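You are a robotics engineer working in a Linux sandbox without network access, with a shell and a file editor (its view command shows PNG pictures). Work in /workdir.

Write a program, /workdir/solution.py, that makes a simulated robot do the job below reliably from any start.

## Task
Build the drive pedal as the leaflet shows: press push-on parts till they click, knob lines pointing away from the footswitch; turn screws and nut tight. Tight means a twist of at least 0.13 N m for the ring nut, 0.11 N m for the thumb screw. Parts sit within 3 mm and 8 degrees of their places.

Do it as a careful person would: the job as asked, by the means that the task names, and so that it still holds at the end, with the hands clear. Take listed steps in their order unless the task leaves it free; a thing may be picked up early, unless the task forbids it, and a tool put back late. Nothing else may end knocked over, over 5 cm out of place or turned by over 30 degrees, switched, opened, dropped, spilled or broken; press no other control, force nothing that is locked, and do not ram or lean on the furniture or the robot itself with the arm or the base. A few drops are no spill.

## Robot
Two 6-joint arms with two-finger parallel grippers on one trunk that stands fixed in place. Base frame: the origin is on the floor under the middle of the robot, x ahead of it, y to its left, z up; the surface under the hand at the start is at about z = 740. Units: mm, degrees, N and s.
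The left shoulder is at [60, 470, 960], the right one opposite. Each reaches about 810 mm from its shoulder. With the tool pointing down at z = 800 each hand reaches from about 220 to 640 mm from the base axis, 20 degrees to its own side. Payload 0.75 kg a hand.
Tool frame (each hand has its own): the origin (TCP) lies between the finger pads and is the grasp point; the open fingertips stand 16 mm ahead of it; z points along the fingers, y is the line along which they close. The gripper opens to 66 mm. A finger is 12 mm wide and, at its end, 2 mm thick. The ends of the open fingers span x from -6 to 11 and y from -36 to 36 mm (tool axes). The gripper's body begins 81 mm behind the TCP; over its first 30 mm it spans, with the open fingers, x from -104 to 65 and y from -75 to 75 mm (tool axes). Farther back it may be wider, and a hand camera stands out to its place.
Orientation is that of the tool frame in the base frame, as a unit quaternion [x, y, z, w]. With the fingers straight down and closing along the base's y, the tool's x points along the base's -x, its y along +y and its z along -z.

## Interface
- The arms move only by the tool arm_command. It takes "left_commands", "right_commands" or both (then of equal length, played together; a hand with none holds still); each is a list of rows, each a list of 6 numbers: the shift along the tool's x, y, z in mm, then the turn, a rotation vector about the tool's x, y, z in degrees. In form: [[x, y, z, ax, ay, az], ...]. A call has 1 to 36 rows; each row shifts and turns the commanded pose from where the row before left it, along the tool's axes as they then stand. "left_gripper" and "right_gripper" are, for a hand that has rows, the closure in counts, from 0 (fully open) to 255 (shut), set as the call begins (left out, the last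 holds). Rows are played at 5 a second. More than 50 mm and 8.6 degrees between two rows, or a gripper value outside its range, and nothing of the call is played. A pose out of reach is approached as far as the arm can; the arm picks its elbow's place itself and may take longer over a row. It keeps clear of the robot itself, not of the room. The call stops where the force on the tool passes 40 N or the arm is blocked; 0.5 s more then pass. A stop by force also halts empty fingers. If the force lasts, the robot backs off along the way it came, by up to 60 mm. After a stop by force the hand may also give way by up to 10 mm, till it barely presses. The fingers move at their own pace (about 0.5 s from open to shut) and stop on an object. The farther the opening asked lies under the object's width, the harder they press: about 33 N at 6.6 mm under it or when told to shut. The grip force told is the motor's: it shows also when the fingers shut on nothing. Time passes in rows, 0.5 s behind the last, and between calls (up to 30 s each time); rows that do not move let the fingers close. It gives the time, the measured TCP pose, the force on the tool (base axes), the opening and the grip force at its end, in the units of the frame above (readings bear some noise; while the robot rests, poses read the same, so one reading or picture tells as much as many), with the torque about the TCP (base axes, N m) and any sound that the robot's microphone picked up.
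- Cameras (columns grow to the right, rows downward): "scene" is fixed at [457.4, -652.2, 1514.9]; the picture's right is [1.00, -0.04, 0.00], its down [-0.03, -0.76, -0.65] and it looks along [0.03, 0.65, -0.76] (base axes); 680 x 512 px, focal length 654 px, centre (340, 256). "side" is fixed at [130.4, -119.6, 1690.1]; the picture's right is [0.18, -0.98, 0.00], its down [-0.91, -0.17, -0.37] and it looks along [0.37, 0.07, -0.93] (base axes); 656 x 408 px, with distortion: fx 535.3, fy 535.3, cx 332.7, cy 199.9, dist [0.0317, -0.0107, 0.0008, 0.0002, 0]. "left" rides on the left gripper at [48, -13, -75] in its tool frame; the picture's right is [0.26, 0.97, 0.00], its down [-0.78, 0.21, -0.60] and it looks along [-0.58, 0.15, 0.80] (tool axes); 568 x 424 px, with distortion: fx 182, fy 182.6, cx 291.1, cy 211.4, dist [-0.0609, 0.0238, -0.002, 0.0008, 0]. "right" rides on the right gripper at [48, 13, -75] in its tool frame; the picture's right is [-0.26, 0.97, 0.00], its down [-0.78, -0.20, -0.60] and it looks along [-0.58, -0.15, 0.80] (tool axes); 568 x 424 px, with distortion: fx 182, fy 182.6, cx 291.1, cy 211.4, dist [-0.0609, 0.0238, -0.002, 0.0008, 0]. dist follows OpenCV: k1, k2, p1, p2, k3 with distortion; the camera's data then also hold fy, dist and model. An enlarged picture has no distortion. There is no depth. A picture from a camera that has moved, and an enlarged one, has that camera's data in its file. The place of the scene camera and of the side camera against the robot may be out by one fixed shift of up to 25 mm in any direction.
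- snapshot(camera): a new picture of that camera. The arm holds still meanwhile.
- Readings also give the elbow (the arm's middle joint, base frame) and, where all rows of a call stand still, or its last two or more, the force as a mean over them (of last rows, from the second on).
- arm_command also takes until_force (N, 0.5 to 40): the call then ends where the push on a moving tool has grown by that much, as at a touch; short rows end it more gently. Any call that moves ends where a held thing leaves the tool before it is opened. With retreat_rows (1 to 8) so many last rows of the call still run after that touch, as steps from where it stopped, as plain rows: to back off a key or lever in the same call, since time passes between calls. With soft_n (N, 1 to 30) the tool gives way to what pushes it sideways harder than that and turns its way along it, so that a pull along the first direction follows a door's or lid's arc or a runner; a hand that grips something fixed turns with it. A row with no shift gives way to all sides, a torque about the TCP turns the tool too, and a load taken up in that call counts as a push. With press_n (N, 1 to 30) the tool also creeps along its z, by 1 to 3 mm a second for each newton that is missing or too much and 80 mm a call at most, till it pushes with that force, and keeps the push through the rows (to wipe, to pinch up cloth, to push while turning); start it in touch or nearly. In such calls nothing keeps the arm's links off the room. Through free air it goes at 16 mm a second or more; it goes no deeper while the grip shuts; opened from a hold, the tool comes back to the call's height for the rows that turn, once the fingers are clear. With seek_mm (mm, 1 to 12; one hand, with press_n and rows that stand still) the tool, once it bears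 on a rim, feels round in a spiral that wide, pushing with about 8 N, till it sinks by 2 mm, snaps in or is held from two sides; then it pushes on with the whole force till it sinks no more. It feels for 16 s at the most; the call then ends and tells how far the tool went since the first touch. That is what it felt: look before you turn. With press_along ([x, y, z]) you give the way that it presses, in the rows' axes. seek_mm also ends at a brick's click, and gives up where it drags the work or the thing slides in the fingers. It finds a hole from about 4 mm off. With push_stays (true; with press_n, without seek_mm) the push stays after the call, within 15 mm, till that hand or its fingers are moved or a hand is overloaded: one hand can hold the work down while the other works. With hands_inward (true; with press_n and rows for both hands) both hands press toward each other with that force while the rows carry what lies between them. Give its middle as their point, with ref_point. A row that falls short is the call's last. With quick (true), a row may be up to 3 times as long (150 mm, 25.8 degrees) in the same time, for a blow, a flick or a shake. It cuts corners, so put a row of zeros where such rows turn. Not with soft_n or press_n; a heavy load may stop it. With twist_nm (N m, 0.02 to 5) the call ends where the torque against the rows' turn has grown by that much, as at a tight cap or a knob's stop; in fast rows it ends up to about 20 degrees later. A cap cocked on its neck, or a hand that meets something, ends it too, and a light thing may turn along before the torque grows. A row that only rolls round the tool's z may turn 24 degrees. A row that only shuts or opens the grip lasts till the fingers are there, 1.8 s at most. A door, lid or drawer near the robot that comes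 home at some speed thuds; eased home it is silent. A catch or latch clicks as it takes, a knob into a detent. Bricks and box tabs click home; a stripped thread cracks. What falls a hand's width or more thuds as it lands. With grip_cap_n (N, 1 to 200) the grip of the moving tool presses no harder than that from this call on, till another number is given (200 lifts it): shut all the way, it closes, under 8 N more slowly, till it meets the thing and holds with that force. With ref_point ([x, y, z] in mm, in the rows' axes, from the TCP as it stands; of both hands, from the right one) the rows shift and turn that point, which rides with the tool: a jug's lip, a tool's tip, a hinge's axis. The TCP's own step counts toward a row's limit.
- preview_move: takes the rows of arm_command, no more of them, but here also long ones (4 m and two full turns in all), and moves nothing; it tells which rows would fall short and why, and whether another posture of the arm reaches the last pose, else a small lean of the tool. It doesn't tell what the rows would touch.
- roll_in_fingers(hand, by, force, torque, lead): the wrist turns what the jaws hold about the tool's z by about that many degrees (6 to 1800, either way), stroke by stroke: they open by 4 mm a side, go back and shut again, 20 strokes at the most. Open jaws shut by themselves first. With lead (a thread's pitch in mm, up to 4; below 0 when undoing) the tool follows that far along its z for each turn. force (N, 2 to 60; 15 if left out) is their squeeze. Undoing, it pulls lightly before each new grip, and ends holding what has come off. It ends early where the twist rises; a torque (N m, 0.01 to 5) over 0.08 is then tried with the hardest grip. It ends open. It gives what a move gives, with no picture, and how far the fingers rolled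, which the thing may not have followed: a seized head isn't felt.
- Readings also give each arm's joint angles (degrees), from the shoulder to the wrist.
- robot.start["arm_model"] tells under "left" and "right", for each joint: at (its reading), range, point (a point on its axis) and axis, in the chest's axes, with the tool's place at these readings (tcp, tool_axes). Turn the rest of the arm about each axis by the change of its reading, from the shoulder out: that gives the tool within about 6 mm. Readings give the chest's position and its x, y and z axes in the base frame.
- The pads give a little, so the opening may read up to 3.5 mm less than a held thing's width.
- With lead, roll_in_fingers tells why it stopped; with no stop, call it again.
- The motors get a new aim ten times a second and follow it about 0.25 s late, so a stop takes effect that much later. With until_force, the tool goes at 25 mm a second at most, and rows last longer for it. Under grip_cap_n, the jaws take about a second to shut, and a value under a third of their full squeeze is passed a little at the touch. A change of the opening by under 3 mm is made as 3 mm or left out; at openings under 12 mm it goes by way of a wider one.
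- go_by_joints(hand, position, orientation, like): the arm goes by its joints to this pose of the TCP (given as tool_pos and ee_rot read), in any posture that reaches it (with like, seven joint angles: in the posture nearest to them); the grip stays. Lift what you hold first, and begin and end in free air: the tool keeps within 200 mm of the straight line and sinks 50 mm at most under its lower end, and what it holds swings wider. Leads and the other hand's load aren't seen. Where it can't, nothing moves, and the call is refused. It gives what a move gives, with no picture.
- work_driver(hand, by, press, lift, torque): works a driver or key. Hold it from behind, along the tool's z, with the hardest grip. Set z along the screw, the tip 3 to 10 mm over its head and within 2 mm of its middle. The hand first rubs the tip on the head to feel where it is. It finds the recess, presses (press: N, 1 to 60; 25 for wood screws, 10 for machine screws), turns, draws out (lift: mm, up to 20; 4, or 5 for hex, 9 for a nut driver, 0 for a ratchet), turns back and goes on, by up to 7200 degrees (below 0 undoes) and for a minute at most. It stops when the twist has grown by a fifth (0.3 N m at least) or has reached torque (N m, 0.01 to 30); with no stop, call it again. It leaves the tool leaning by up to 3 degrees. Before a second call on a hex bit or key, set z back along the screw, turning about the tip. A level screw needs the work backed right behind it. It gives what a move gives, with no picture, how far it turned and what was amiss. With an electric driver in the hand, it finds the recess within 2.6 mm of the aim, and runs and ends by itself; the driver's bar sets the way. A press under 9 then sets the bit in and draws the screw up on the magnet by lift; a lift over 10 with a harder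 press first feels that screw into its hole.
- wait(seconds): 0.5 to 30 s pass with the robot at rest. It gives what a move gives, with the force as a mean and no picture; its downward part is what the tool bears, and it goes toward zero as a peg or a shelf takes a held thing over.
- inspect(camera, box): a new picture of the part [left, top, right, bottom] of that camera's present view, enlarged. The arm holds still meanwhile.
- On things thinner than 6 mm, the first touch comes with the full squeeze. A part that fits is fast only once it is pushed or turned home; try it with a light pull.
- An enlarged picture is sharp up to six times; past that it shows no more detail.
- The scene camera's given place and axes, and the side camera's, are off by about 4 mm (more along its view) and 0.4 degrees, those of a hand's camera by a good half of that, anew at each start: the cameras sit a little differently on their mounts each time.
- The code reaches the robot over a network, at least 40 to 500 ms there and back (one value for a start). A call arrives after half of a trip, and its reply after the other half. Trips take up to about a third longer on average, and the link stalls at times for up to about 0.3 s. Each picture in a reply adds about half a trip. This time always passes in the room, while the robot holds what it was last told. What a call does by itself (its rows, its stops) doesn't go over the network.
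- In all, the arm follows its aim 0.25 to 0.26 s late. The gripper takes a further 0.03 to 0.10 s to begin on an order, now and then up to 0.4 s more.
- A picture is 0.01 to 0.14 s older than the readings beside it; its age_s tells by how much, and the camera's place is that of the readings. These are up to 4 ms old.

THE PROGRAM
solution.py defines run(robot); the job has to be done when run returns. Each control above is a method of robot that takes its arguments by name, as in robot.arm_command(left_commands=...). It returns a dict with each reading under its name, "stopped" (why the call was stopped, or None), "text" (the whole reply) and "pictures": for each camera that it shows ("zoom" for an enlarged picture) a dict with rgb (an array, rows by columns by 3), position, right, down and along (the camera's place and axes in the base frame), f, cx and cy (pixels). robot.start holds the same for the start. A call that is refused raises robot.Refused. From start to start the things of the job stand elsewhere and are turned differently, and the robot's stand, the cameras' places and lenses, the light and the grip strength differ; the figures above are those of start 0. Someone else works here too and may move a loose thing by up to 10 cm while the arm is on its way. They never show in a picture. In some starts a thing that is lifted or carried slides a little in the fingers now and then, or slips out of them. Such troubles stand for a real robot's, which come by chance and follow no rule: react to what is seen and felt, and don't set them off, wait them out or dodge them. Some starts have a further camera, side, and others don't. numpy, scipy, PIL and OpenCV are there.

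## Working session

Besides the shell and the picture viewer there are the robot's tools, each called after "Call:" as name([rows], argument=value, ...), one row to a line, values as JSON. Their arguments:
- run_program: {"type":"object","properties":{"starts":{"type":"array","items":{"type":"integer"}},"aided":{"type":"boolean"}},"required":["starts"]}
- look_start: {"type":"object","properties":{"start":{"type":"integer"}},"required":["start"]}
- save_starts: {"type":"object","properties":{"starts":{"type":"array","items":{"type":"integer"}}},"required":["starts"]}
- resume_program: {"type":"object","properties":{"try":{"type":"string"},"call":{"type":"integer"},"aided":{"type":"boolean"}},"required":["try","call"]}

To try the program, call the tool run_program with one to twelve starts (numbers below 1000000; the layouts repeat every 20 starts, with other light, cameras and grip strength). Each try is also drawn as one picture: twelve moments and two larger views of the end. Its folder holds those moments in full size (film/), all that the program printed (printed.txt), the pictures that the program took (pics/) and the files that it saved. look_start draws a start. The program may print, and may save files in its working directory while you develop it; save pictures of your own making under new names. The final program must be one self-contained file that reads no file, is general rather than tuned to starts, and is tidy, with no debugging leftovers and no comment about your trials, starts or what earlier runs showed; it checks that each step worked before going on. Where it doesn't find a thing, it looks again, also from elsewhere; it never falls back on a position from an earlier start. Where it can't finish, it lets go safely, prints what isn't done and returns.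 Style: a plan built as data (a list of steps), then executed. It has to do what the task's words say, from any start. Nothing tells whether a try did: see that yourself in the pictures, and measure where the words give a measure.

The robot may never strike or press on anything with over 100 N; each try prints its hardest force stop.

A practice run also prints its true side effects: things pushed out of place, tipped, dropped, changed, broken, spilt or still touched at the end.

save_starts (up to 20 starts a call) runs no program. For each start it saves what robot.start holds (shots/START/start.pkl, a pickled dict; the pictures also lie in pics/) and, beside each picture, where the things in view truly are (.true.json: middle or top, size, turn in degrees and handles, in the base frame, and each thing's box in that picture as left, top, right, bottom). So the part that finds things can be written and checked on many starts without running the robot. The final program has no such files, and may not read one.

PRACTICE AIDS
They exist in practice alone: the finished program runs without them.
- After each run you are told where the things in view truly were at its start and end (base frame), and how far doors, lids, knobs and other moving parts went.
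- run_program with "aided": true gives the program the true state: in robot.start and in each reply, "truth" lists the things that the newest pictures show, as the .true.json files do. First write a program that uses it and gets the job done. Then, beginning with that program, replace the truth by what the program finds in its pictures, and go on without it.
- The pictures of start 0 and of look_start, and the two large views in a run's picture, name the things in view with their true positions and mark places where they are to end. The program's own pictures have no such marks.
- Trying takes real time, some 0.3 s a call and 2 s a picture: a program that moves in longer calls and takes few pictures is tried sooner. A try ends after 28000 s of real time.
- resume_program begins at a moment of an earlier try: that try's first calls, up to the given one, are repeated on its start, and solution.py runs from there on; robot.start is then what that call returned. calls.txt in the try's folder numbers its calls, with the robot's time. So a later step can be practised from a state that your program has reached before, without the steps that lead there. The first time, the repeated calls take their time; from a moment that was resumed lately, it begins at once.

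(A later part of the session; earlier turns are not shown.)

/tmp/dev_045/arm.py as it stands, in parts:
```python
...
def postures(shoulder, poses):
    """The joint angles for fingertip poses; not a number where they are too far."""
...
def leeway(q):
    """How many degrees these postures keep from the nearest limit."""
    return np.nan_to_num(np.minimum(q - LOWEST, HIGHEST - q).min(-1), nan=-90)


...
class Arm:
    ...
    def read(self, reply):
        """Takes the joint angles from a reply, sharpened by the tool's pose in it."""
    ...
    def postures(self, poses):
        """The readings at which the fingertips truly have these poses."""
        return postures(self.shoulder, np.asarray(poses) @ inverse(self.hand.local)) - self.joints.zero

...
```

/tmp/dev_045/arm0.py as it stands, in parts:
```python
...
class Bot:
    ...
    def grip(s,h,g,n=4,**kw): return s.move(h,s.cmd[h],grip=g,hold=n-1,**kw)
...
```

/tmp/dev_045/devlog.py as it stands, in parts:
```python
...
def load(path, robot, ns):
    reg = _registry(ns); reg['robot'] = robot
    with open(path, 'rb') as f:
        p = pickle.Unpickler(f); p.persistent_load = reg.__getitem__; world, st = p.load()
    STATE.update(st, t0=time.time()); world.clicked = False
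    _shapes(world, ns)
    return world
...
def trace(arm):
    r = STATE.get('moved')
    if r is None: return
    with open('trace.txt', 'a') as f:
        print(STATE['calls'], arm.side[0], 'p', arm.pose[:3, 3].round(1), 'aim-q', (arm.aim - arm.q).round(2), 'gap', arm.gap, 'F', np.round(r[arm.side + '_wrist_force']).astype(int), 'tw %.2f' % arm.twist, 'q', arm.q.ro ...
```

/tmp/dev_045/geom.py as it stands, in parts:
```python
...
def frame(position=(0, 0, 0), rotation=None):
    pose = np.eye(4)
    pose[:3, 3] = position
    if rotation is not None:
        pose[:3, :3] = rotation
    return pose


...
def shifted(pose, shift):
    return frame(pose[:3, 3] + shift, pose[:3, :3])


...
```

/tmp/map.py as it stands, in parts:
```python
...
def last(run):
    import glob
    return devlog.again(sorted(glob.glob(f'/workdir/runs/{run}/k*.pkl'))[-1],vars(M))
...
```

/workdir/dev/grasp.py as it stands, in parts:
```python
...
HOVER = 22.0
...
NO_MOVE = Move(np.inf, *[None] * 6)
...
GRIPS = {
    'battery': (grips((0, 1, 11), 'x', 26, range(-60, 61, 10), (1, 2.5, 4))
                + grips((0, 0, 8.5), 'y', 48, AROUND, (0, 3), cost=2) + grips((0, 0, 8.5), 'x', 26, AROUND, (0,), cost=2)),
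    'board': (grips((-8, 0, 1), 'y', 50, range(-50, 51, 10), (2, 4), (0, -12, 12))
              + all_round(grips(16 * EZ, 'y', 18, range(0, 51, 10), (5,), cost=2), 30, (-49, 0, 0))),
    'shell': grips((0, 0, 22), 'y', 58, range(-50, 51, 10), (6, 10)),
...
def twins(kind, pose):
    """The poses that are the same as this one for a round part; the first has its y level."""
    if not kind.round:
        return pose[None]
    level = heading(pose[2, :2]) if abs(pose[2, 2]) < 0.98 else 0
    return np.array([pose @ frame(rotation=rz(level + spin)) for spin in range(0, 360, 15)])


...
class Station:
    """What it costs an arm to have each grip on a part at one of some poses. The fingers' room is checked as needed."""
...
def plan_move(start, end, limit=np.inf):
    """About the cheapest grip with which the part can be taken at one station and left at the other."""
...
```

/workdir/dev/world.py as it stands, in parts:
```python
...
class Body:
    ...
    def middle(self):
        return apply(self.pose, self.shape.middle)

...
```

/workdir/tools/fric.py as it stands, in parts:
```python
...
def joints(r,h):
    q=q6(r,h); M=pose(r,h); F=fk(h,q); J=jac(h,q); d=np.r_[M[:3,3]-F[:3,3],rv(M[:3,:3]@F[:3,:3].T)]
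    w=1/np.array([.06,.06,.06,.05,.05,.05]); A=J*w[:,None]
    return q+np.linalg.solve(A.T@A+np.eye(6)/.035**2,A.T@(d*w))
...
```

```bash
cd /workdir; cat dev/arm.py dev/motion.py
```

```text
from world import *  # DEV
import devlog  # DEV


# ---------------------------------------------------------------- the arms

SHOULDERS = {'left': np.array([60.0, 470, 960]), 'right': np.array([60.0, -470, 960])}
UPPER_ARM, FOREARM, WRIST_TO_TOOL = np.array([59.55, 0, 300]), 300.0, 199.7
TIP = frame((3.4, 0, 15))
LOWEST, HIGHEST = np.array([-165, -95, 24, -165, 16, -166.0]), np.array([165, 66, 165, 165, 120, 166.0])
SAG = np.array([0, 0.0029, 0.0015, 0.0027, 0.0027, 0])
STICKING = np.array([0.12, 0.45, 0.28, 0.08, 0.08, 0.08])
STIFFNESS = np.array([43, 265, 227, 78, 37, 10.4]) * 1000 * DEG
PACE = np.array([1.6, 1.6, 1.4, 0.9, 1, 0.7])
SLACK = np.array([0.2, 0.05])
FULL_OPENING = 66.0


class Trouble(Exception):
    """A step did not go as it should."""


def chain(shoulder, q):
    """A point and the axis of each joint, and the pose of the fingertips."""
    upper = rz(q[0]) @ ry(q[1])
    fore = upper @ ry(q[2] - 90)
    twisted = fore @ rx(q[3])
    tool = twisted @ ry(q[4]) @ rx(q[5]) @ ry(90)
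    elbow = shoulder + upper @ UPPER_ARM
    wrist = elbow + FOREARM * fore[:, 0]
    points = np.array([shoulder, shoulder, elbow, wrist, wrist, wrist])
    axes = np.array([EZ, upper[:, 1], upper[:, 1], fore[:, 0], twisted[:, 1], tool[:, 2]])
    return points, axes, frame(wrist + WRIST_TO_TOOL * tool[:, 2], tool) @ TIP


def jacobian(points, axes, pivot):
    return np.vstack([np.cross(axes, pivot - points).T * DEG, axes.T])


def postures(shoulder, poses):
    """The joint angles for fingertip poses; not a number where they are too far."""
    tools = np.asarray(poses) @ inverse(TIP)
    wrist = tools[..., :3, 3] - WRIST_TO_TOOL * tools[..., :3, 2] - shoulder
    waist, out, up = np.arctan2(wrist[..., 1], wrist[..., 0]), np.hypot(wrist[..., 0], wrist[..., 1]), wrist[..., 2]
    span, upper, crook = np.hypot(out, up), norm(UPPER_ARM), math.atan2(UPPER_ARM[0], UPPER_ARM[2])
    with np.errstate(invalid='ignore'):
        lift = np.arctan2(out, up) - np.arccos((upper ** 2 + span ** 2 - FOREARM ** 2) / (2 * upper * span)) - crook
        elbow = np.pi - np.arccos((upper ** 2 + FOREARM ** 2 - span ** 2) / (2 * upper * FOREARM)) + crook
    pitch = lift + elbow - np.pi / 2
    ahead = np.stack([np.cos(waist) * np.cos(pitch), np.sin(waist) * np.cos(pitch), -np.sin(pitch)], -1)
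    aside = np.stack([-np.sin(waist), np.cos(waist), 0 * waist], -1)
    w = np.stack([ahead, aside, np.cross(ahead, aside)], -2) @ tools[..., :3, :3] @ ry(-90)
    return np.stack([waist, lift, elbow, np.arctan2(w[..., 1, 0], -w[..., 2, 0]), np.arccos(w[..., 0, 0].clip(-1, 1)),
                     np.arctan2(w[..., 0, 1], w[..., 0, 2])], -1) / DEG


def leeway(q):
    """How many degrees these postures keep from the nearest limit."""
    return np.nan_to_num(np.minimum(q - LOWEST, HIGHEST - q).min(-1), nan=-90)


def between(start, end, share):
    return nudged(start, difference(end, start) * share)


def eased(length, stride):
    """The shares of a way for rows that start and end gently."""
    count = int(math.ceil(1.4 * length / stride + 0.01))
    even = np.arange(1, count + 1) / count
    return even - 0.7 * np.sin(2 * np.pi * even) / (2 * np.pi)


class Joints(Body):
    """The fingertips' pose by the motors' readings; its six numbers are the joints' zero errors."""

    def __init__(self, world, side):
        super().__init__(world, side + ' arm', None, np.eye(4), [1.5])
        self.shoulder, self.reading, self.zero = SHOULDERS[side], np.zeros(6), np.zeros(6)

    def slopes(self, pivot):
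        slopes = np.zeros((6, len(self.world.cover)))
        slopes[:, self.index] = jacobian(self.points, self.axes, pivot)
        return slopes

    def correct(self, step):
        self.zero = self.zero + step
        self.points, self.axes, self.local = chain(self.shoulder, self.reading + self.zero)


class Arm:
    """One arm with its gripper and camera. Its joints are soft and stick, so it steers them by their readings."""

    def __init__(self, robot, world, side):
        self.robot, self.world, self.side, self.shoulder = robot, world, side, SHOULDERS[side]
        self.signs = np.array([1, 1, 1, 1, 1, 1] if side == 'right' else [-1, 1, 1, -1, 1, -1])
        self.joints = Joints(world, side)
        self.hand = Body(world, side + ' hand', self.joints, np.eye(4), SLACK, palm_shape())
        self.fingers = [Body(world, side + ' finger', self.hand, np.eye(4), [0], finger_shape(k)) for k in (-1, 1)]
        self.gap, self.aim, self.trim, self.held = -1.0, None, np.zeros((3, 6)), None
        self.astray, self.pressing, self.move, self.played = True, False, None, 0.0
        self.read(robot.start)
        self.lens = robot.start['pictures'][side]
        self.camera = Body(world, side + ' camera', self.hand, inverse(self.hand.pose) @ camera_pose(self.lens), [2.5, 0.25])

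    @property
    def q(self):
        return self.joints.reading

    @property
    def pose(self):
        return self.hand.pose

    def read(self, reply):
        """Takes the joint angles from a reply, sharpened by the tool's pose in it."""
        q = np.delete(reply[self.side + '_joint angles'], 2) * self.signs
        told = frame(reply[self.side + '_tool_pos'], Rotation.from_quat(reply[self.side + '_ee_rot']).as_matrix()) @ TIP
        points, axes, pose = chain(self.shoulder, q)
        slopes = jacobian(points, axes, pose[:3, 3])
        q = q + np.linalg.solve(slopes.T @ slopes + 2.5 * np.eye(6), slopes.T @ difference(told, pose))
        self.world.fade(self.hand, math.exp(-norm(q - self.q) / 40), SLACK)
        self.joints.reading, self.force = q, norm(reply[self.side + '_wrist_force'])
        self.twist = np.dot(reply[self.side + '_moment'], pose[:3, 2])
        self.joints.correct(np.zeros(6))
        if abs(reply[self.side + '_finger_gap'] - self.gap) > 0.25:
            self.gap = reply[self.side + '_finger_gap']
            for finger, k in zip(self.fingers, (-1, 1)):
                finger.attach(self.hand, frame((0, k * self.gap / 2, 0)), [0.03, 0.15, 0.03, 0.05, 0.05, 0.05])

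    def postures(self, poses):
        """The readings at which the fingertips truly have these poses."""
        return postures(self.shoulder, np.asarray(poses) @ inverse(self.hand.local)) - self.joints.zero

    def pose_at(self, q):
        return chain(self.shoulder, q + self.joints.zero)[2] @ self.hand.local

    def aim_for(self, q, ways=np.zeros(6, int), force=np.zeros(3)):
        """The aim that brings the joints to q from these sides, against their weight, friction and a force."""
        points, axes, pose = chain(self.shoulder, q)
        weight = np.cross(points[5] + 95 * axes[5] - points, -EZ)
        load = (axes * np.cross(pose[:3, 3] - points, force)).sum(1) / STIFFNESS - SAG * (axes * weight).sum(1)
        friction = STICKING + [0, 0.55 * abs(load[1]), 0, 0, 0, 0]
        return q + load + friction * ways + self.trim[ways, np.arange(6)]

    def aims_along(self, path, force=np.zeros(3)):
        """The aims that lead through the postures and then leave the joints free of strain."""
        steps = np.diff([self.q, *path], axis=0)
        ways = np.where(np.abs(steps) > 0.002, np.sign(steps), 0).astype(int)
        aims = [self.aim_for(q, way, force) for q, way in zip([self.q, *path], [ways[0], *ways])]
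        return aims + [aims[-1]] * 2, ways[-1]

    def rows(self, aims):
        """The rows of arm_command that lead through the aims."""
        rows, last = [], chain(self.shoulder, self.aim)[2] @ inverse(TIP)
        for aim in aims:
            start, end = last, chain(self.shoulder, aim)[2] @ inverse(TIP)
            step = difference(end, start)
            count = int(max(norm(step[:3]) / 49, norm(step[3:]) / 8.4)) + 1
            self.played += norm(step[:3]) + 2 * norm(step[3:])
            for k in range(1, count + 1):
                pose = between(start, end, k / count)
                row, last = inverse(last) @ pose, pose
                rows.append([float(value) for value in (*row[:3, 3], *turn_vector(row[:3, :3]))])
        self.aim, self.pressing = aims[-1], False
        return rows

    def play(self, aims, opening=None, **options):
        play({self: aims}, {self: opening}, **options)

    def anchor(self, q):
        """Goes by the joints to a posture, after which the aim is known again."""
        aim = self.aim_for(q)
        tool = chain(self.shoulder, aim)[2] @ inverse(TIP)
        self.world.hear(self.robot.go_by_joints(
            hand=self.side, position=tool[:3, 3].tolist(), orientation=Rotation.from_matrix(tool[:3, :3]).as_quat().tolist(),
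            like=np.insert(aim * self.signs, 2, 0).tolist()))
        self.aim, self.astray, self.played = aim, False, 0.0

    def refresh(self, limit=330.0):
        """Rows add up small errors in the aim; after so many mm of them, sets it anew."""
        if self.played > limit:
            with contextlib.suppress(self.robot.Refused):
                self.anchor(self.q)

    def regain(self):
        """After a stop, lifts the hand clear and makes its aim known again."""
        self.play(self.aims_along(self.straight(shifted(self.pose, 35 * EZ), 8))[0])
        self.anchor(self.q)

    def follow(self, path, opening=None, learn=True):
        aims, ways = self.aims_along(path)
        self.play([self.aim_for(self.q)] * (opening is not None) + aims + [self.aim_for(path[-1])], opening)
        if np.abs(path[-1] - self.q).max() > 4:
            self.astray = True
            say('lag', path[-1], self.q, path[0], len(path))  # DEV
            raise Trouble('the arm did not get to its place')
        if learn:
            miss = np.clip(path[-1] - self.q, -0.4, 0.4) * np.abs(ways)
            self.trim[ways, np.arange(6)] = np.clip(self.trim[ways, np.arange(6)] + 0.3 * miss, -0.45, 0.45)
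            self.trim[0] = (self.trim[1] + self.trim[-1]) / 2

    def straight(self, goal, stride=15.0, start=None):
        """The postures along the straight way of the fingertips."""
        start = self.pose if start is None else start
        step = difference(goal, start)
        path = self.postures([between(start, goal, share) for share in eased(max(norm(step[:3]), 3 * norm(step[3:])), stride)])
        if not leeway(path).min() > -6:
            raise Trouble('the way is out of reach')
        return list(path)

    def settle(self, goal, within=0.3, pivot=None, tries=4):
        """Corrects with as few joints as will do, till the pivot (or the fingertips) is within so many mm."""
        trim = self.trim.copy()
        self.refresh()
        for _ in range(tries):
            error = difference(goal, self.pose)
            point = self.pose[:3, 3] if pivot is None else apply(self.pose, pivot)
            error[:3] += np.cross(error[3:] * DEG, point - self.pose[:3, 3])
            scale = np.array([1, 1, 0.6, 0.25, 0.25, 0.25])
            print('   settle', error.round(2)) if self.world.verbose > 1 else None  # DEV
            if norm(error * scale) < within:
                return True
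            slopes = jacobian(self.joints.points, self.joints.axes, point) * scale[:, None]
            best = (np.inf, None)
            for used in itertools.product((0, 1), repeat=6):
                part = slopes * used
                step = np.linalg.solve(part.T @ part + 1e-3 * np.eye(6), part.T @ (error * scale))
                cost = norm(error * scale - part @ step) ** 2 + np.dot(used, [0.06, 0.1, 0.06, 0.01, 0.01, 0.005])
                best = min(best, (cost, tuple(step)))
            self.follow([self.q + best[1]])
        self.trim = (self.trim + trim) / 2
        return False

    def go(self, goal, stride=15.0, within=None, opening=None, pivot=None):
        if within:
            self.refresh()
        self.follow(self.straight(goal, stride), opening)
        if within:
            self.settle(goal, within, pivot)

    def press(self, goal, force, step):
        """Sinks by a step towards the goal and leans on what is in the way; gives the height that is left."""
        target = shifted(goal, max(self.pose[2, 3] - goal[2, 3] - step, 0) * EZ)
        before, end = self.postures([shifted(target, EZ), target])
        ways = np.where(np.abs(end - before) > 0.01, np.sign(end - before), 0).astype(int)
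        first, last = self.aim if self.pressing else self.aim_for(self.q, ways), self.aim_for(end, ways, -force * EZ)
        self.play(list(np.linspace(first, last, int(np.abs((last - first) * PACE).max() / 0.5) + 3)) + [last] * 2)
        self.pressing = True
        return self.pose[2, 3] - goal[2, 3]

    def relax(self):
        """Takes the strain off the joints where they are."""
        end = self.aim_for(self.q)
        self.play(list(np.linspace(self.aim, end, int(np.abs((end - self.aim) * PACE).max() / 2) + 3)[1:]))

    def grip(self, opening, **options):
        """Sets the fingers and gives the gap that they come to."""
        self.play([self.aim] * 3, opening, **options)
        return self.gap

    def look(self, point, radius):
        """An enlarged picture of the surroundings of a point."""
        lens, local = self.lens, apply(inverse(self.camera.pose), point)
        matrix = np.array([[lens['f'], 0, lens['cx']], [0, lens.get('fy', lens['f']), lens['cy']], [0, 0, 1]])
        middle = cv2.projectPoints(local[None], np.zeros(3), np.zeros(3), matrix, np.array(lens.get('dist', np.zeros(5))))[0]
        size = np.array(lens['rgb'].shape[1::-1])
        half = size / 2 * np.clip(2 * radius * lens['f'] / max(local[2], 20) / size[1], 1 / 6, 0.9)
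        middle = np.clip(middle.ravel(), half + 1, size - half - 1)
        reply = self.robot.inspect(camera=self.side, box=np.r_[middle - half, middle + half].tolist())
        return View(reply['pictures']['zoom'], self.camera)


def play(aims, openings={}, **options):
    """Plays aims on one arm or both together."""
    rows = {arm: arm.rows(aims[arm]) for arm in aims}
    count, any_arm = max(map(len, rows.values())), next(iter(aims))
    for first in range(0, count, 36):
        orders = dict(options)
        for arm in rows:
            orders[arm.side + '_commands'] = (rows[arm] + [[0.0] * 6] * (count - len(rows[arm])))[first:first + 36]
            if openings.get(arm) is not None:
                orders[arm.side + '_gripper'] = int(np.clip(round(255 * (1 - openings[arm] / FULL_OPENING)), 0, 255))
        reply = any_arm.world.hear(any_arm.robot.arm_command(**orders))
        [devlog.trace(arm) for arm in rows]  # DEV
        if reply['stopped'] or 'out of reach' in reply['text']:
            for arm in rows:
                arm.aim, arm.astray = arm.aim_for(arm.q), True
            raise Trouble(f"the arm was stopped ({reply['stopped'] or 'out of reach'})")
from arm import *  # DEV


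# ---------------------------------------------------------------- moving among the things

CRUISE = 840.0
SIGHT = unit((-0.17, 0, 1))
STANCES = np.array([rz(way) @ ry(180 - lean) @ rz(roll + way) for lean in (0, 15, 30, 45, 60)
                    for way in range(0, 360, 30 if lean else 360) for roll in range(0, 360, 30)])


@functools.cache
def finger_skin():
    points = []
    for depth in np.r_[np.arange(0, 24, 1.5), np.arange(24, 97, 4)]:
        corners = finger_corners(min(depth, 68), 1) + 0.02 * depth * np.array([(-1, 0, 0), (1, 0, 0), (1, 1, 0), (-1, 1, 0)])
        corners[:, 2] = -depth
        for a, b in zip(corners, np.roll(corners, 1, 0)):
            points += list(np.linspace(a, b, int(norm(b - a) / (1.5 + depth / 15)) + 1, endpoint=False))
    return np.array(points)


@functools.cache
def skin_of(shape, spacing, grow=0.0):
    return shape.skin(spacing, grow)


def hand_skin(arm, gap, loaded=True):
    """Points on the fingers, the palm and what the hand holds, in the hand's frame."""
    finger = finger_skin() + EY * gap / 2
    points = [finger, finger * (1, -1, 1), skin_of(arm.hand.shape, 11, 4)]
    if loaded and arm.held:
        points.append(apply(arm.held.local, skin_of(arm.held.shape, 3)))
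    return np.vstack(points)


def clearance(world, points, but=(), limit=8.0):
    """How far these points keep from all that is known to stand about."""
    low, high = points.min(0), points.max(0)
    bodies = world.standing(*but)
    middles = np.array([body.middle for body in bodies])
    for body, gap in zip(bodies, np.linalg.norm(np.maximum(np.maximum(low - middles, middles - high), 0), axis=1)):
        if gap < body.shape.reach + limit and limit > -1:
            limit = body.shape.clearance(apply(inverse(body.pose), points), limit)
    return limit


def hidden_share(arm, hand, point, size, but):
    """How much of the surroundings of a point the things hide from the camera of a hand at this pose."""
    marks = point + size * np.array([(0, 0, 0), (1, 0, 0), (-1, 0, 0), (0, 1, 0), (0, -1, 0)])
    eye, hidden = apply(hand, arm.camera.local[:3, 3]), np.zeros(len(marks), bool)
    for body in arm.world.standing(arm.world.room, *but):
        if norm(body.middle - point) < body.shape.reach + norm(eye - point):
            back = inverse(body.pose)
            hidden |= body.shape.hides(apply(back, marks), apply(back, eye))
    return hidden.mean()


def hand_clearance(arm, pose, gap, but=(), loaded=True, limit=8.0):
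    return clearance(arm.world, apply(pose, hand_skin(arm, gap, loaded)), but, limit)


def sweep(start, end):
    return [start + (end - start) * share for share in eased(np.abs((end - start) * PACE).max(), 8.0)]


def hoisted(arm, q, skin, inward=0.0):
    """The posture with the hand raised as far as it must be to pass over the things."""
    pose = arm.pose_at(q)
    lack = max(CRUISE - apply(pose, skin)[:, 2].min(), 0)
    for back in np.arange(inward, inward + 60, 3) if lack or inward else ():
        raised = arm.postures(shifted(pose, lack * EZ + back * unit((arm.shoulder - pose[:3, 3]) * (1, 1, 0))))
        if raised[2] > LOWEST[2] - 6:
            return np.clip(q + wrap(raised - q), LOWEST - 4, HIGHEST + 4)
    return q


def ways_to(arm, goal, gap):
    """Ways to the goal as three legs of postures: direct, then over the things, then also nearer to the shoulder."""
    end, skin = arm.postures(goal), hand_skin(arm, gap)
    yield [], sweep(arm.q, end), []
    for inward in (0, 50, 110):
        with contextlib.suppress(Trouble):
            up, over = hoisted(arm, arm.q, skin), hoisted(arm, end, skin)
            stops = [up, hoisted(arm, up, skin, inward), hoisted(arm, over, skin, inward), over]
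            across = [hoisted(arm, q, skin) for a, b in zip(stops, stops[1:]) for q in sweep(a, b)]
            yield arm.straight(arm.pose_at(up), 25), across, arm.straight(goal, 18, arm.pose_at(over))


def travel(arm, goal, opening=None):
    """Takes the hand to the goal by the first way that is free."""
    if not leeway(arm.postures(goal)) > -4:
        raise Trouble('a place is out of reach')
    if arm.astray:
        arm.regain()
    arm.refresh(2500)
    gap, best = max(arm.gap, opening or 0), (-np.inf, None)
    for up, across, down in ways_to(arm, goal, gap):
        stops = np.array([*([arm.q] + up)[-1:], *across])
        probes = np.vstack([stops[-1], *np.linspace(stops[:-1], stops[1:], 3, endpoint=False)])
        room = min(hand_clearance(arm, arm.pose_at(q), gap, limit=12) for q in probes)
        if room > best[0] + 1:
            best = room, up + across + down
        if room >= 11:
            break
    if best[0] < 1:
        raise Trouble('there is no free way')
    arm.follow(best[1] or [arm.q], opening)


def rest_pose(arm):
    return frame(arm.shoulder * (1, 0.93, 0) + (270, 0, 900), ry(180))


def retire(arm):
    if norm(arm.pose[:3, 3] - rest_pose(arm)[:3, 3]) > 25:
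        travel(arm, rest_pose(arm))


def effort(arm, q):
    """How unwelcome postures are: far from the present one, near a limit or near full stretch."""
    return (np.abs((q - arm.q) * PACE).max(-1) / 100 + np.maximum(10 - leeway(q), 0) / 5
            + np.maximum(45 - q[..., 2], 0) / 15)


def viewpoint(arm, point, distance, way=-EZ, unlike=(), but=(), size=6.0):
    """A hand pose whose camera sees the point freely, about along the given way and not along the unlike ones."""
    rays, choices = STANCES @ SIGHT, []
    for stretch in (1, 1.25, 1.6):
        poses = np.tile(np.eye(4), (len(STANCES), 1, 1))
        poses[:, :3, :3] = STANCES
        poses[:, :3, 3] = point - stretch * distance * rays - STANCES @ arm.camera.local[:3, 3]
        q = arm.postures(poses)
        cost = effort(arm, q) + np.arccos((rays @ unit(way)).clip(-1, 1)) / DEG / 15 + 5 * (stretch - 1)
        for other in unlike:
            cost += np.maximum(35 - np.arccos((rays @ unit(other)).clip(-1, 1)) / DEG, 0) / 4
        choices += [(cost[k], poses[k]) for k in np.flatnonzero((leeway(q) > 2) & (poses[:, 2, 3] > MAT_TOP + 38))]
    best = (np.inf, None)
    for cost, pose in sorted(choices, key=lambda choice: choice[0])[:150]:
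        if cost < best[0] and hand_clearance(arm, pose, arm.gap, limit=17) >= 16:
            best = min(best, (cost + 6 * hidden_share(arm, pose, point, size, but), pose), key=lambda choice: choice[0])
    return best


def behold(arms, point, distance, radius, **wishes):
    """Brings the handiest camera to the point and takes a picture."""
    choices = [(*viewpoint(arm, point, distance, **wishes), arm) for arm in arms]
    _, pose, arm = min(choices, key=lambda choice: choice[0] + (norm(choice[2].pose[:3, 3] - rest_pose(choice[2])[:3, 3]) < 25))
    if pose is None:
        raise Trouble('a place cannot be looked at')
    make_room(arm)
    travel(arm, pose)
    return arm.look(point, radius)


def make_room(arm):
    for other in arm.world.arms:
        if other is not arm:
            retire(other)
```

```bash
cd /workdir; cat /tmp/map.py; cat > /tmp/t12.py <<'EOF'
exec(open('/tmp/map.py').read().split("if __name__")[0])
import grasp
w,view,others=last('047_start94'); p=others[0]
print(p.name,p.middle.round(1),p.pose[:3,2].round(2))
for arm in w.arms:
  for skew in (0,15,-15,30,-30,45,-45,60,-60,90):
    pose=frame(p.middle-rz(skew)@p.middle,rz(skew))@p.pose
    poses=twins(p.kind,pose); opts=GRIPS[p.name]
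    hands=poses[None]@np.array([g.pose for g in opts])[:,None]
    widths=np.array([g.width for g in opts])[:,None]
    tips = hands[..., 2, 3] - 5 * np.abs(hands[..., 2, 0]) - (widths / 2 + 1.3) * np.abs(hands[..., 2, 1])
    ok=(np.abs(hands[...,2,1])<0.6)&(tips>TABLE-0.3)&(hands[...,2,2]<-0.1)
    H=hands[ok]; q=arm.postures(H); over=arm.postures(H+np.outer(np.r_[HOVER*EZ,0],(0,0,0,1)))
    lean=np.arccos(-H[...,2,2].clip(-1,1))/DEG
    lw=leeway(q); reach=np.isfinite(q).all(-1)
    print(arm.side,skew,len(H),'reach',reach.sum(),'leeway>1',(lw>1).sum(),'lean',np.sort(lean[lw>1])[:3].round(),'over ok',((lw>1)&(leeway(over)>-1)).sum(),'best lw',lw.max().round(1), q[lw.argmax()].round())
EOF
python3 /tmp/t12.py; python3 /tmp/map.py 047_start94
```

```text
import sys,os,time; sys.path.insert(0,'/workdir/dev'); os.chdir('/tmp')
import build as M, devlog
from build import *
def top(w,marks=(),S=0.8):
    im=np.full((int(600*S),int(900*S),3),255,np.uint8)
    def px(p): return (int((400-p[1])*S),int((750-p[0])*S))
    cv2.line(im,px((197,400)),px((197,-500)),(0,0,0),2)
    for b in w.solids(w.room):
        if 'hand' in b.name or 'finger' in b.name: continue
        col=(160,160,160) if b.name in('mat','leaflet') else (0,0,200) if b.name in('shell','lamp') else (0,130,0) if b.name=='board' else (150,50,0)
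        for p in apply(b.pose,b.shape.points if b.shape.reach>25 else skin_of(b.shape,2)): cv2.circle(im,px(p),0,col,-1)
        if b.shape.reach<30 and not getattr(b,'seat',None): cv2.putText(im,b.name[:2],px(b.middle+(0,-10,0)),0,.35,(0,0,0),1)
    for m in marks: cv2.circle(im,px(m),3,(0,0,255),1)
    return im
def last(run):
    import glob
    return devlog.again(sorted(glob.glob(f'/workdir/runs/{run}/k*.pkl'))[-1],vars(M))
if __name__=='__main__':
    ims=[top(last(r)[0]) for r in sys.argv[1:]]
    cv2.imwrite('/workdir/view/s.png',np.hstack(ims))
transistor [655.6  71.4 745.5] [0.99 0.16 0.  ]
left 0 1314 reach 112 leeway>1 0 lean [] over ok 0 best lw 0.3 [-37.  66.  53.  42.  20.  91.]
left 15 1314 reach 88 leeway>1 0 lean [] over ok 0 best lw -3.5 [-38.  69.  41.  28.  34.  94.]
left -15 1314 reach 210 leeway>1 0 lean [] over ok 0 best lw -0.0 [-39.  66.  55.  61.  20.  91.]
left 30 1314 reach 78 leeway>1 0 lean [] over ok 0 best lw 0.1 [-28.  66.  58. -95.  21. 110.]
left -30 1314 reach 228 leeway>1 0 lean [] over ok 0 best lw 0.7 [ -33.   65.   65. -163.   17.  -45.]
left 45 1314 reach 56 leeway>1 0 lean [] over ok 0 best lw 0.6 [-33.  65.  51.  -4.  20.   9.]
left -45 1314 reach 216 leeway>1 0 lean [] over ok 0 best lw 0.5 [ -30.   65.   62. -121.   17.  -65.]
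left 60 1314 reach 67 leeway>1 0 lean [] over ok 0 best lw 1.0 [ -38.   65.   61.  109.   17. -115.]
left -60 1314 reach 222 leeway>1 0 lean [] over ok 0 best lw -0.4 [-28.  66.  58. -95.  21. 110.]
left 90 1314 reach 110 leeway>1 0 lean [] over ok 0 best lw 0.1 [-30.  66.  52. -43.  24. 100.]
right 0 1314 reach 0 leeway>1 0 lean [] over ok 0 best lw -90.0 [34. nan nan nan nan nan]
right 15 1314 reach 0 leeway>1 0 lean [] over ok 0 best lw -90.0 [37. nan nan nan nan nan]
right -15 1314 reach 0 leeway>1 0 lean [] over ok 0 best lw -90.0 [32. nan nan nan nan nan]
right 30 1314 reach 0 leeway>1 0 lean [] over ok 0 best lw -90.0 [40. nan nan nan nan nan]
right -30 1314 reach 0 leeway>1 0 lean [] over ok 0 best lw -90.0 [29. nan nan nan nan nan]
right 45 1314 reach 0 leeway>1 0 lean [] over ok 0 best lw -90.0 [44. nan nan nan nan nan]
right -45 1314 reach 0 leeway>1 0 lean [] over ok 0 best lw -90.0 [27. nan nan nan nan nan]
right 60 1314 reach 0 leeway>1 0 lean [] over ok 0 best lw -90.0 [47. nan nan nan nan nan]
right -60 1314 reach 0 leeway>1 0 lean [] over ok 0 best lw -90.0 [26. nan nan nan nan nan]
right 90 1314 reach 0 leeway>1 0 lean [] over ok 0 best lw -90.0 [52. nan nan nan nan nan]
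```

View /workdir/view/s.png

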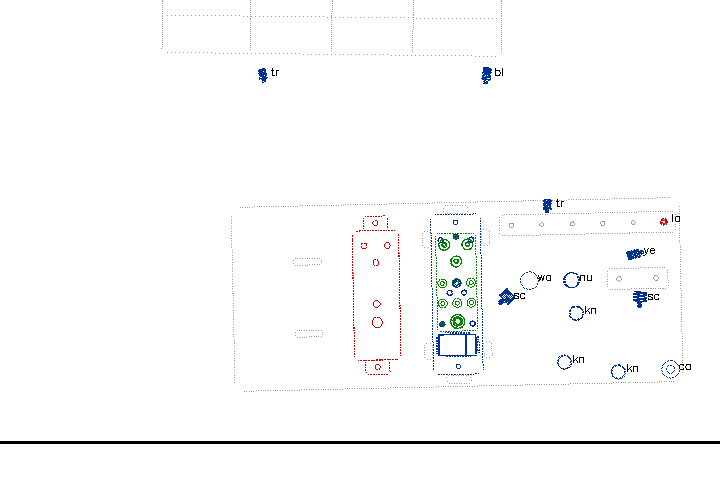

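```bash
cd /workdir; python3 - <<'EOF'
import pickle,glob
f=sorted(glob.glob('shots/*/start.pkl'))[0]
s=pickle.load(open(f,'rb'))
for j in s['arm_model']['left']['joints'] if 'joints' in s['arm_model']['left'] else s['arm_model']['left'].items():
    print(j)
EOF
```

```text
('at', [54.55, 29.37, 0.0, 57.91, -0.02, 93.42, 54.52])
('range', [[-175.0, 175.0], [-104.0, 70.0], [0.0, 0.0], [2.0, 178.0], [-175.0, 175.0], [-105.0, 126.0], [-175.0, 175.0]])
('point', [[60.0, 470.0, -48.0], [60.0, 470.0, 0.0], [60.0, 470.0, 0.0], [175.4, 307.9, 232.2], [291.3, 145.1, 241.7], [349.2, 63.8, 246.5], [348.6, 64.8, 141.8]])
('axis', [[0.0, 0.0, -1.0], [0.8146, 0.58, 0.0], [0.0, 0.0, 0.0], [0.8146, 0.58, 0.0], [-0.5794, 0.8137, -0.0475], [0.8146, 0.58, 0.0004], [0.0067, -0.0101, 0.9999]])
('slides', [False, False, False, False, False, False, False])
('tcp', [348.0, 65.8, 46.8])
('tool_axes', [[-1.0, -0.0003, 0.0059], [-0.0003, 0.9999, 0.0101], [-0.0059, 0.0101, -0.9999]])
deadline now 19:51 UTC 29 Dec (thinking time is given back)
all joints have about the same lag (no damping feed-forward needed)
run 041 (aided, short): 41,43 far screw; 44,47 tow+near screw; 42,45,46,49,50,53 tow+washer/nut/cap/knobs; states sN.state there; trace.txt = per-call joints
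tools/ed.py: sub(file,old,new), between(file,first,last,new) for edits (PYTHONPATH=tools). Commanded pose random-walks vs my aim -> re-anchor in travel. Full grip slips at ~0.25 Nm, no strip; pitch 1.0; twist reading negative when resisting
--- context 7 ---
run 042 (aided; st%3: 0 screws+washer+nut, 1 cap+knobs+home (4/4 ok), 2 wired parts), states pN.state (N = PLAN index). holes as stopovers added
```

```bash
cd /workdir; cat dev/mat.py; grep -n "transistor" runs/047_start94/log.txt | head -30; ls runs/047_start94 | head -20
```

```text
from grasp import *  # DEV
import devlog  # DEV


# ---------------------------------------------------------------- bringing the work mat within reach, and back

PULLING_GRIPS = {'right': grips((-70, -39.5, 3), 'x', 20, range(-25, 26, 5), (0.7,))
                 + grips((-108.5, 0, 2.6), 'y', 30, range(-15, 16, 5), (0.7,), cost=2)}
PUSHING_GRIPS = {'left': grips((-45, 178, 4), 'x', 8, range(-35, 36, 5), (1,)) + grips((-45, 186, 4), 'y', 34, range(-35, 36, 5), (1,)),
                 'right': grips((15, -226, 8), 'x', 26, range(-25, 26, 5), (1,)) + grips((85, -245, 7), 'x', 26, range(-25, 26, 5), (1,))}


def near_place(world):
    """Where the right hand reaches all of the pedal, on the line along which the mat follows its handle without turning."""
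    places = [world.home @ frame(length * along(-143)) for length in range(0, 300, 5)]
    return min(places, key=lambda place: abs(norm(place[:2, 3] - SHOULDERS['right'][:2]) - 435))


def work_place(world):
    """Where the palm has room beside the trunk to turn the near screw."""
    return frame((450, max(near_place(world)[1, 3], -190), MAT_TOP), world.home[:3, :3])


def in_the_way(part, goal):
    """Whether a part is not wholly on the mat, and lies where the mat is to pass."""
    mat, skin = part.world.mat, apply(part.pose, skin_of(part.shape, 3))
    half, here, there = mat.shape.high[:2], mat.pose[:2, 3], goal[:2, 3]
    if skin[:, 2].min() > MAT_TOP - 2.5 and (np.abs(apply(inverse(mat.pose), part.middle)[:2]) < half - 5).all():
        return False
    passed = np.abs(skin[:, :2] - np.linspace(here, there, 20)[:, None]) < half + np.linspace(0, 35, 20)[:, None, None]
    return bool(passed[1:].all(2).any())


def clear_the_way(world, goal):
    left = []
    for _ in range(16):
        for kind in missing(world, KINDS.values()):
            search(world, kind)
        blocking = [part for part in world.parts if part.known and part not in left and in_the_way(part, goal)]
        if not blocking:
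            return
        part = pin_down(blocking[0])
        if in_the_way(part, goal) and not park(part, goal):
            left.append(part)
    raise Trouble('the way of the mat is not clear')


def drag(ends):
    """Draws what the hands grip over the table. Each force is raised till it slides, and then follows its hand's lag."""
    starts = {arm: arm.pose for arm in ends}
    states = {arm: (3.0 / len(ends), arm.pose[:3, 3], arm.pose[:3, 3]) for arm in ends}
    whole = np.mean([(end - starts[arm])[:3, 3] * (1, 1, 0) for arm, end in ends.items()], axis=0)
    for _ in range(40):
        lacks, aims = {arm: (end - arm.pose)[:3, 3] * (1, 1, 0) for arm, end in ends.items()}, {}
        most = max(lack @ unit(whole) for lack in lacks.values())
        if most < 3:
            return
        for arm, end in ends.items():
            (force, goal, last), here, ahead = states[arm], arm.pose[:3, 3], lacks[arm] @ unit(whole)
            way, moved = unit(lacks[arm] + 12 * unit(whole)), norm((here - last)[:2])
            say('drag', arm.side, lacks[arm], here[2] - end[2, 3], force, devlog.force(arm))  # DEV
            waiting = most - ahead > 8 or ahead < 2
            force = max(force + np.clip(0.4 * (goal - here) @ way, -2, 2) + min(0.3 + 0.2 * ahead, 1.5) * (moved < 1.5 and not waiting), 0)
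            if force > 20:
                raise Trouble('the mat does not slide')
            step = max(min(0.7 * most, 4 * moved + 0.5, 36) - (most - ahead), 0)
            states[arm] = force, here + step * way, here
            rotation = between(end, starts[arm], np.clip(2 * (ahead - step) / norm(whole), 0, 1))[:3, :3]
            before, after = arm.postures([frame((*(here + reach * way)[:2], end[2, 3]), rotation) for reach in (step - 1, step)])
            # Outwards, the allowance for the joints' friction would press the mat onto the table.
            aim = arm.aim_for(after, np.sign(after - before).astype(int) * (whole @ (arm.shoulder - here) > 0), force * way)
            aims[arm] = [arm.aim + (aim - arm.aim) * share for share in eased(np.clip(most, 10, 36), 10)] + [aim]
        play(aims)
    raise Trouble('the mat does not slide')


def tow(world, goal, handles):
    """Grips blocks on the mat and slides it to the goal by them."""
    mat, moves = world.mat, []
    for arm in world.arms:
        retire(arm)
        if arm.side in handles:
            moves.append(plan_move(*[Station(arm, mat, [pose], options=handles[arm.side]) for pose in (mat.pose, goal)]))
    if any(move is NO_MOVE for move in moves):
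        raise Trouble('the mat cannot be gripped')
    gripped = {}
    try:
        for move in moves:
            arm, opening = move.arm, move.grip.width + 2 * move.first_play
            travel(arm, shifted(mat.pose @ move.grip.pose, HOVER * EZ), opening)
            register(world, arm.look(apply(mat.pose, move.grip.pose[:3, 3]), 45))
            reach_for(arm, mat.pose @ move.grip.pose, opening, mat)
            gripped[arm] = arm.pose, opening
            if abs(arm.grip(0) - move.grip.width + 1) > 3:
                raise Trouble('the fingers did not get the mat')
        mat.misses = 9
        drag({arm: goal @ inverse(mat.pose) @ arm.pose for arm in gripped})
    finally:
        for arm, (start, _) in gripped.items():
            mat.local = shifted(mat.local, (arm.pose - start)[:3, 3] * (1, 1, 0) / len(gripped))
            arm.relax()
        for arm, (_, opening) in gripped.items():
            let_go(arm, opening)
    measure_mat(world)
    say('mat', difference(mat.pose, goal))  # DEV


def move_mat(world, place, handles, limits):
    """Tows the mat to a place, and again while it is farther off than the limit for that try."""
    goal = place(world)
    for limit in limits:
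        error = difference(world.mat.pose, goal)
        if norm(error[:2]) + 2 * abs(error[5]) < limit:
            return
        clear_the_way(world, goal)
        tow(world, goal, handles)


def home_place(world):
    return world.home
57:[c106 t294 r610 u97] v56 r new transistor 0.46 [ 638. -181.  754.]
62:[c110 t307 r632 u103] v61 r new transistor 0.42 [ 664. -259.  744.]
64:[c112 t313 r642 u104] v63 r new transistor 0.44 [655.  71. 746.]
182:[c264 t661 r1195 u125] STEP 4 fit the transistor at (-1, 0) on the board
183:[c266 t668 r1201 u125] v102 r transistor:0.57/2.1 chi 1
184:[c268 t672 r1205 u125] v103 r transistor:0.54/3.4 chi 4
185:[c268 t672 r1205 u126] direct transistor 19.10
187:[c268 t672 r1214 u132] take transistor right cost 7.79 z [ 0.  1. -0.] [ 0.41  0.29 -0.87] [2.5  0.3  3.65] [ 664.1  -258.63  743.15]
188:[c271 t692 r1227 u132] v104 r transistor:0.64/2.0 chi 10
191:[c278 t704 r1238 u133] v105 r transistor:0.77/1.4 chi 1
193:[c280 t711 r1246 u133] v106 r transistor:0.78/1.8 chi 2
196:[c285 t722 r1255 u133] v107 r transistor:0.63/2.1 chi 1
197:[c287 t727 r1260 u134] v108 r transistor:0.69/0.9 chi 2
198:[c287 t727 r1261 u134] direct transistor 4.20
199:[c287 t727 r1261 u134] take transistor right cost 4.20 z [ 0.77  0.   -0.64] [ 0.    0.65 -0.76] [0. 0. 6.] [ 561.56 -268.99  744.51]
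200:[c290 t738 r1269 u135] v109 r transistor:0.63/0.5 chi 1
203:[c298 t752 r1279 u135] v110 r transistor:0.59/1.1 chi 1
205:[c301 t764 r1293 u136] v111 r shell:0.83/0.5 board:0.62/0.6 transistor:0.64/1.0 chi 7
207:[c308 t775 r1306 u136] v112 r shell:0.86/1.0 board:0.57/0.1 transistor:0.63/0.4 chi 5
210:[c313 t782 r1329 u137] v113 r shell:0.88/1.1 board:0.58/0.2 transistor:0.64/0.6 chi 7
215:[c321 t795 r1359 u137] v114 r shell:0.90/1.2 board:0.58/0.6 transistor:0.63/0.5 chi 3
218:[c325 t801 r1365 u137] v115 r shell:0.89/0.3 board:0.57/0.4 transistor:0.62/0.4 chi 7
223:[c332 t811 r1393 u137] v116 r shell:0.93/0.8 board:0.57/0.4 transistor:0.64/0.3 chi 2
228:[c343 t828 r1421 u138] v117 r shell:0.94/0.1 board:0.58/0.1 transistor:0.63/0.4 chi 1
231:[c345 t831 r1424 u138] v118 r shell:0.90/1.5 board:0.56/0.2 transistor:0.61/0.5 chi 12
236:[c354 t845 r1453 u139] v119 r shell:0.89/0.9 board:0.57/0.2 transistor:0.64/0.3 chi 2
247:[c363 t860 r1490 u139] v120 r shell:0.79/1.3 board:0.52/0.5 transistor:0.71/1.1 chi 6
248:[c363 t860 r1490 u139] sits transistor 0.05 0.50 0.62 True
250:[c363 t860 r1490 u139] STEP 5 fit the transistor at (-1, 18) on the board
251:[c367 t876 r1500 u140] v121 l transistor:0.68/1.0 chi 0
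calls.txt
film
film.png
k0007.pkl
k0008.pkl
k0010.pkl
k0011.pkl
k0013.pkl
k0014.pkl
k0015.pkl
k0016.pkl
k0064.pkl
k0065.pkl
k0066.pkl
k0067.pkl
k0068.pkl
k0069.pkl
k0070.pkl
k0071.pkl
k0072.pkl
```

```bash
cd /workdir; cat > /tmp/t12b.py <<'EOF'
exec(open('/tmp/map.py').read().split("if __name__")[0])
import grasp, arm as A
w,view,others=last('047_start94'); p=others[0]
arm=w.arms[0]; print(arm.side, arm.joints.zero, [a.joints.zero.round(1) for a in w.arms])
for hi in (66,67,68,69,70):
  A.HIGHEST[1]=hi
  for skew in (0,-15,-30,30):
    pose=frame(p.middle-rz(skew)@p.middle,rz(skew))@p.pose
    st=Station(arm,p,[pose]); n=np.isfinite(st.costs).sum()
    m=plan_move(st,st)
    if m is NO_MOVE: print(hi,skew,n,'none')
    else:
        h=m.start@m.grip.pose
        print(hi,skew,n,round(m.cost,1),h[:3,2].round(2),h[:3,1].round(2),arm.postures(h).round(),arm.postures(shifted(h,HOVER*EZ)).round(), m.grip.width)
EOF
python3 /tmp/t12b.py; python3 - <<'EOF'
import glob,re,numpy as np
mx=[]
for f in glob.glob('/workdir/runs/04[57]_*/trace.txt'):
    pass
print(open(sorted(glob.glob('/workdir/runs/047_*/trace.txt'))[0]).read()[:600])
EOF
```

```text
left [ 0.2  -0.17  0.11 -1.88 -1.51 -1.47] [array([ 0.2, -0.2,  0.1, -1.9, -1.5, -1.5]), array([ 1.1,  0.6, -0.8, -4.7,  1.3,  0.9])]
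66 0 0 none
66 -15 0 none
66 -30 0 none
66 30 0 none
67 0 4 20.0 [ 0.7  -0.28 -0.66] [-0.13  0.86 -0.5 ] [-37.  66.  52.  39.  20. -86.] [-37.  63.  53.  37.  21. -83.] 9
67 -15 0 none
67 -30 12 10.5 [ 0.72 -0.28 -0.64] [ 0.36  0.93 -0.  ] [-38.  66.  53.  47.  19. -53.] [-38.  63.  54.  44.  20. -50.] 9
67 30 2 none
68 0 9 19.6 [ 0.7  -0.28 -0.66] [-0.13  0.86 -0.5 ] [-37.  66.  52.  39.  20. -86.] [-37.  63.  53.  37.  21. -83.] 9
68 -15 9 13.1 [ 0.75 -0.25 -0.62] [ 0.1   0.96 -0.26] [-38.  66.  53.  57.  20. -84.] [-38.  63.  54.  54.  21. -81.] 9
68 -30 24 10.1 [ 0.72 -0.28 -0.64] [ 0.36  0.93 -0.  ] [-38.  66.  53.  47.  19. -53.] [-38.  63.  54.  44.  20. -50.] 9
68 30 16 none
69 0 16 18.5 [ 0.56 -0.35 -0.75] [ 0.13 -0.86  0.5 ] [-34.  67.  46.   6.  27. 127.] [-34.  64.  47.   5.  29. 128.] 9
69 -15 21 12.7 [ 0.75 -0.25 -0.62] [ 0.1   0.96 -0.26] [-38.  66.  53.  57.  20. -84.] [-38.  63.  54.  54.  21. -81.] 9
69 -30 34 9.7 [ 0.72 -0.28 -0.64] [ 0.36  0.93 -0.  ] [-38.  66.  53.  47.  19. -53.] [-38.  63.  54.  44.  20. -50.] 9
69 30 24 12.3 [ 0.45 -0.55 -0.71] [0.78 0.63 0.  ] [-30.  68.  45. -32.  29.  48.] [-30.  65.  47. -30.  31.  46.] 16.5
70 0 18 18.1 [ 0.56 -0.35 -0.75] [ 0.13 -0.86  0.5 ] [-34.  67.  46.   6.  27. 127.] [-34.  64.  47.   5.  29. 128.] 9
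70 -15 31 12.2 [ 0.62 -0.26 -0.74] [ 0.1   0.96 -0.26] [-36.  68.  43.  20.  30. -47.] [-36.  66.  44.  19.  31. -46.] 9
70 -30 45 9.6 [ 0.72 -0.28 -0.64] [ 0.36  0.93 -0.  ] [-38.  67.  51.  46.  20. -51.] [-38.  64.  53.  43.  21. -48.] 9
70 30 34 11.9 [ 0.45 -0.55 -0.71] [0.78 0.63 0.  ] [-30.  68.  45. -32.  29.  48.] [-30.  65.  47. -30.  31.  46.] 16.5
2 l p [331.1 437.2 898.5] aim-q [-0.07 -1.38 -0.11  0.03 -0.01 -0.03] gap 30.0 F [ 8 -2 -1] tw -0.02 q [ -6.8  -7.6 128.1  -0.   59.8  -6.8]
4 l p [330.8 436.9 898.3] aim-q [ 0.1  -1.33 -0.2  -0.11  0.05  0.25] gap 66.0 F [ 5  0 -2] tw -0.02 q [ -7.   -7.7 128.2   0.1  59.8  -7.1]
6 r p [ 330.9 -436.9  899.3] aim-q [-0.1  -1.36  0.06  0.11 -0.37 -0.04] gap 30.0 F [6 1 1] tw 0.02 q [  7.   -7.7 127.9  -0.1  60.2   6.9]
8 r p [ 330.7 -436.9  899.1] aim-q [-0.1  -1.35  0.01  0.11 -0.33 -0.04] gap 66.0 F [2 1 0] tw 0.03 q [  7.   -7.7 128.   -0.1  60.2   6.9]
9 r p [ 454.9 -151.1  929.9] aim-q [-0
```

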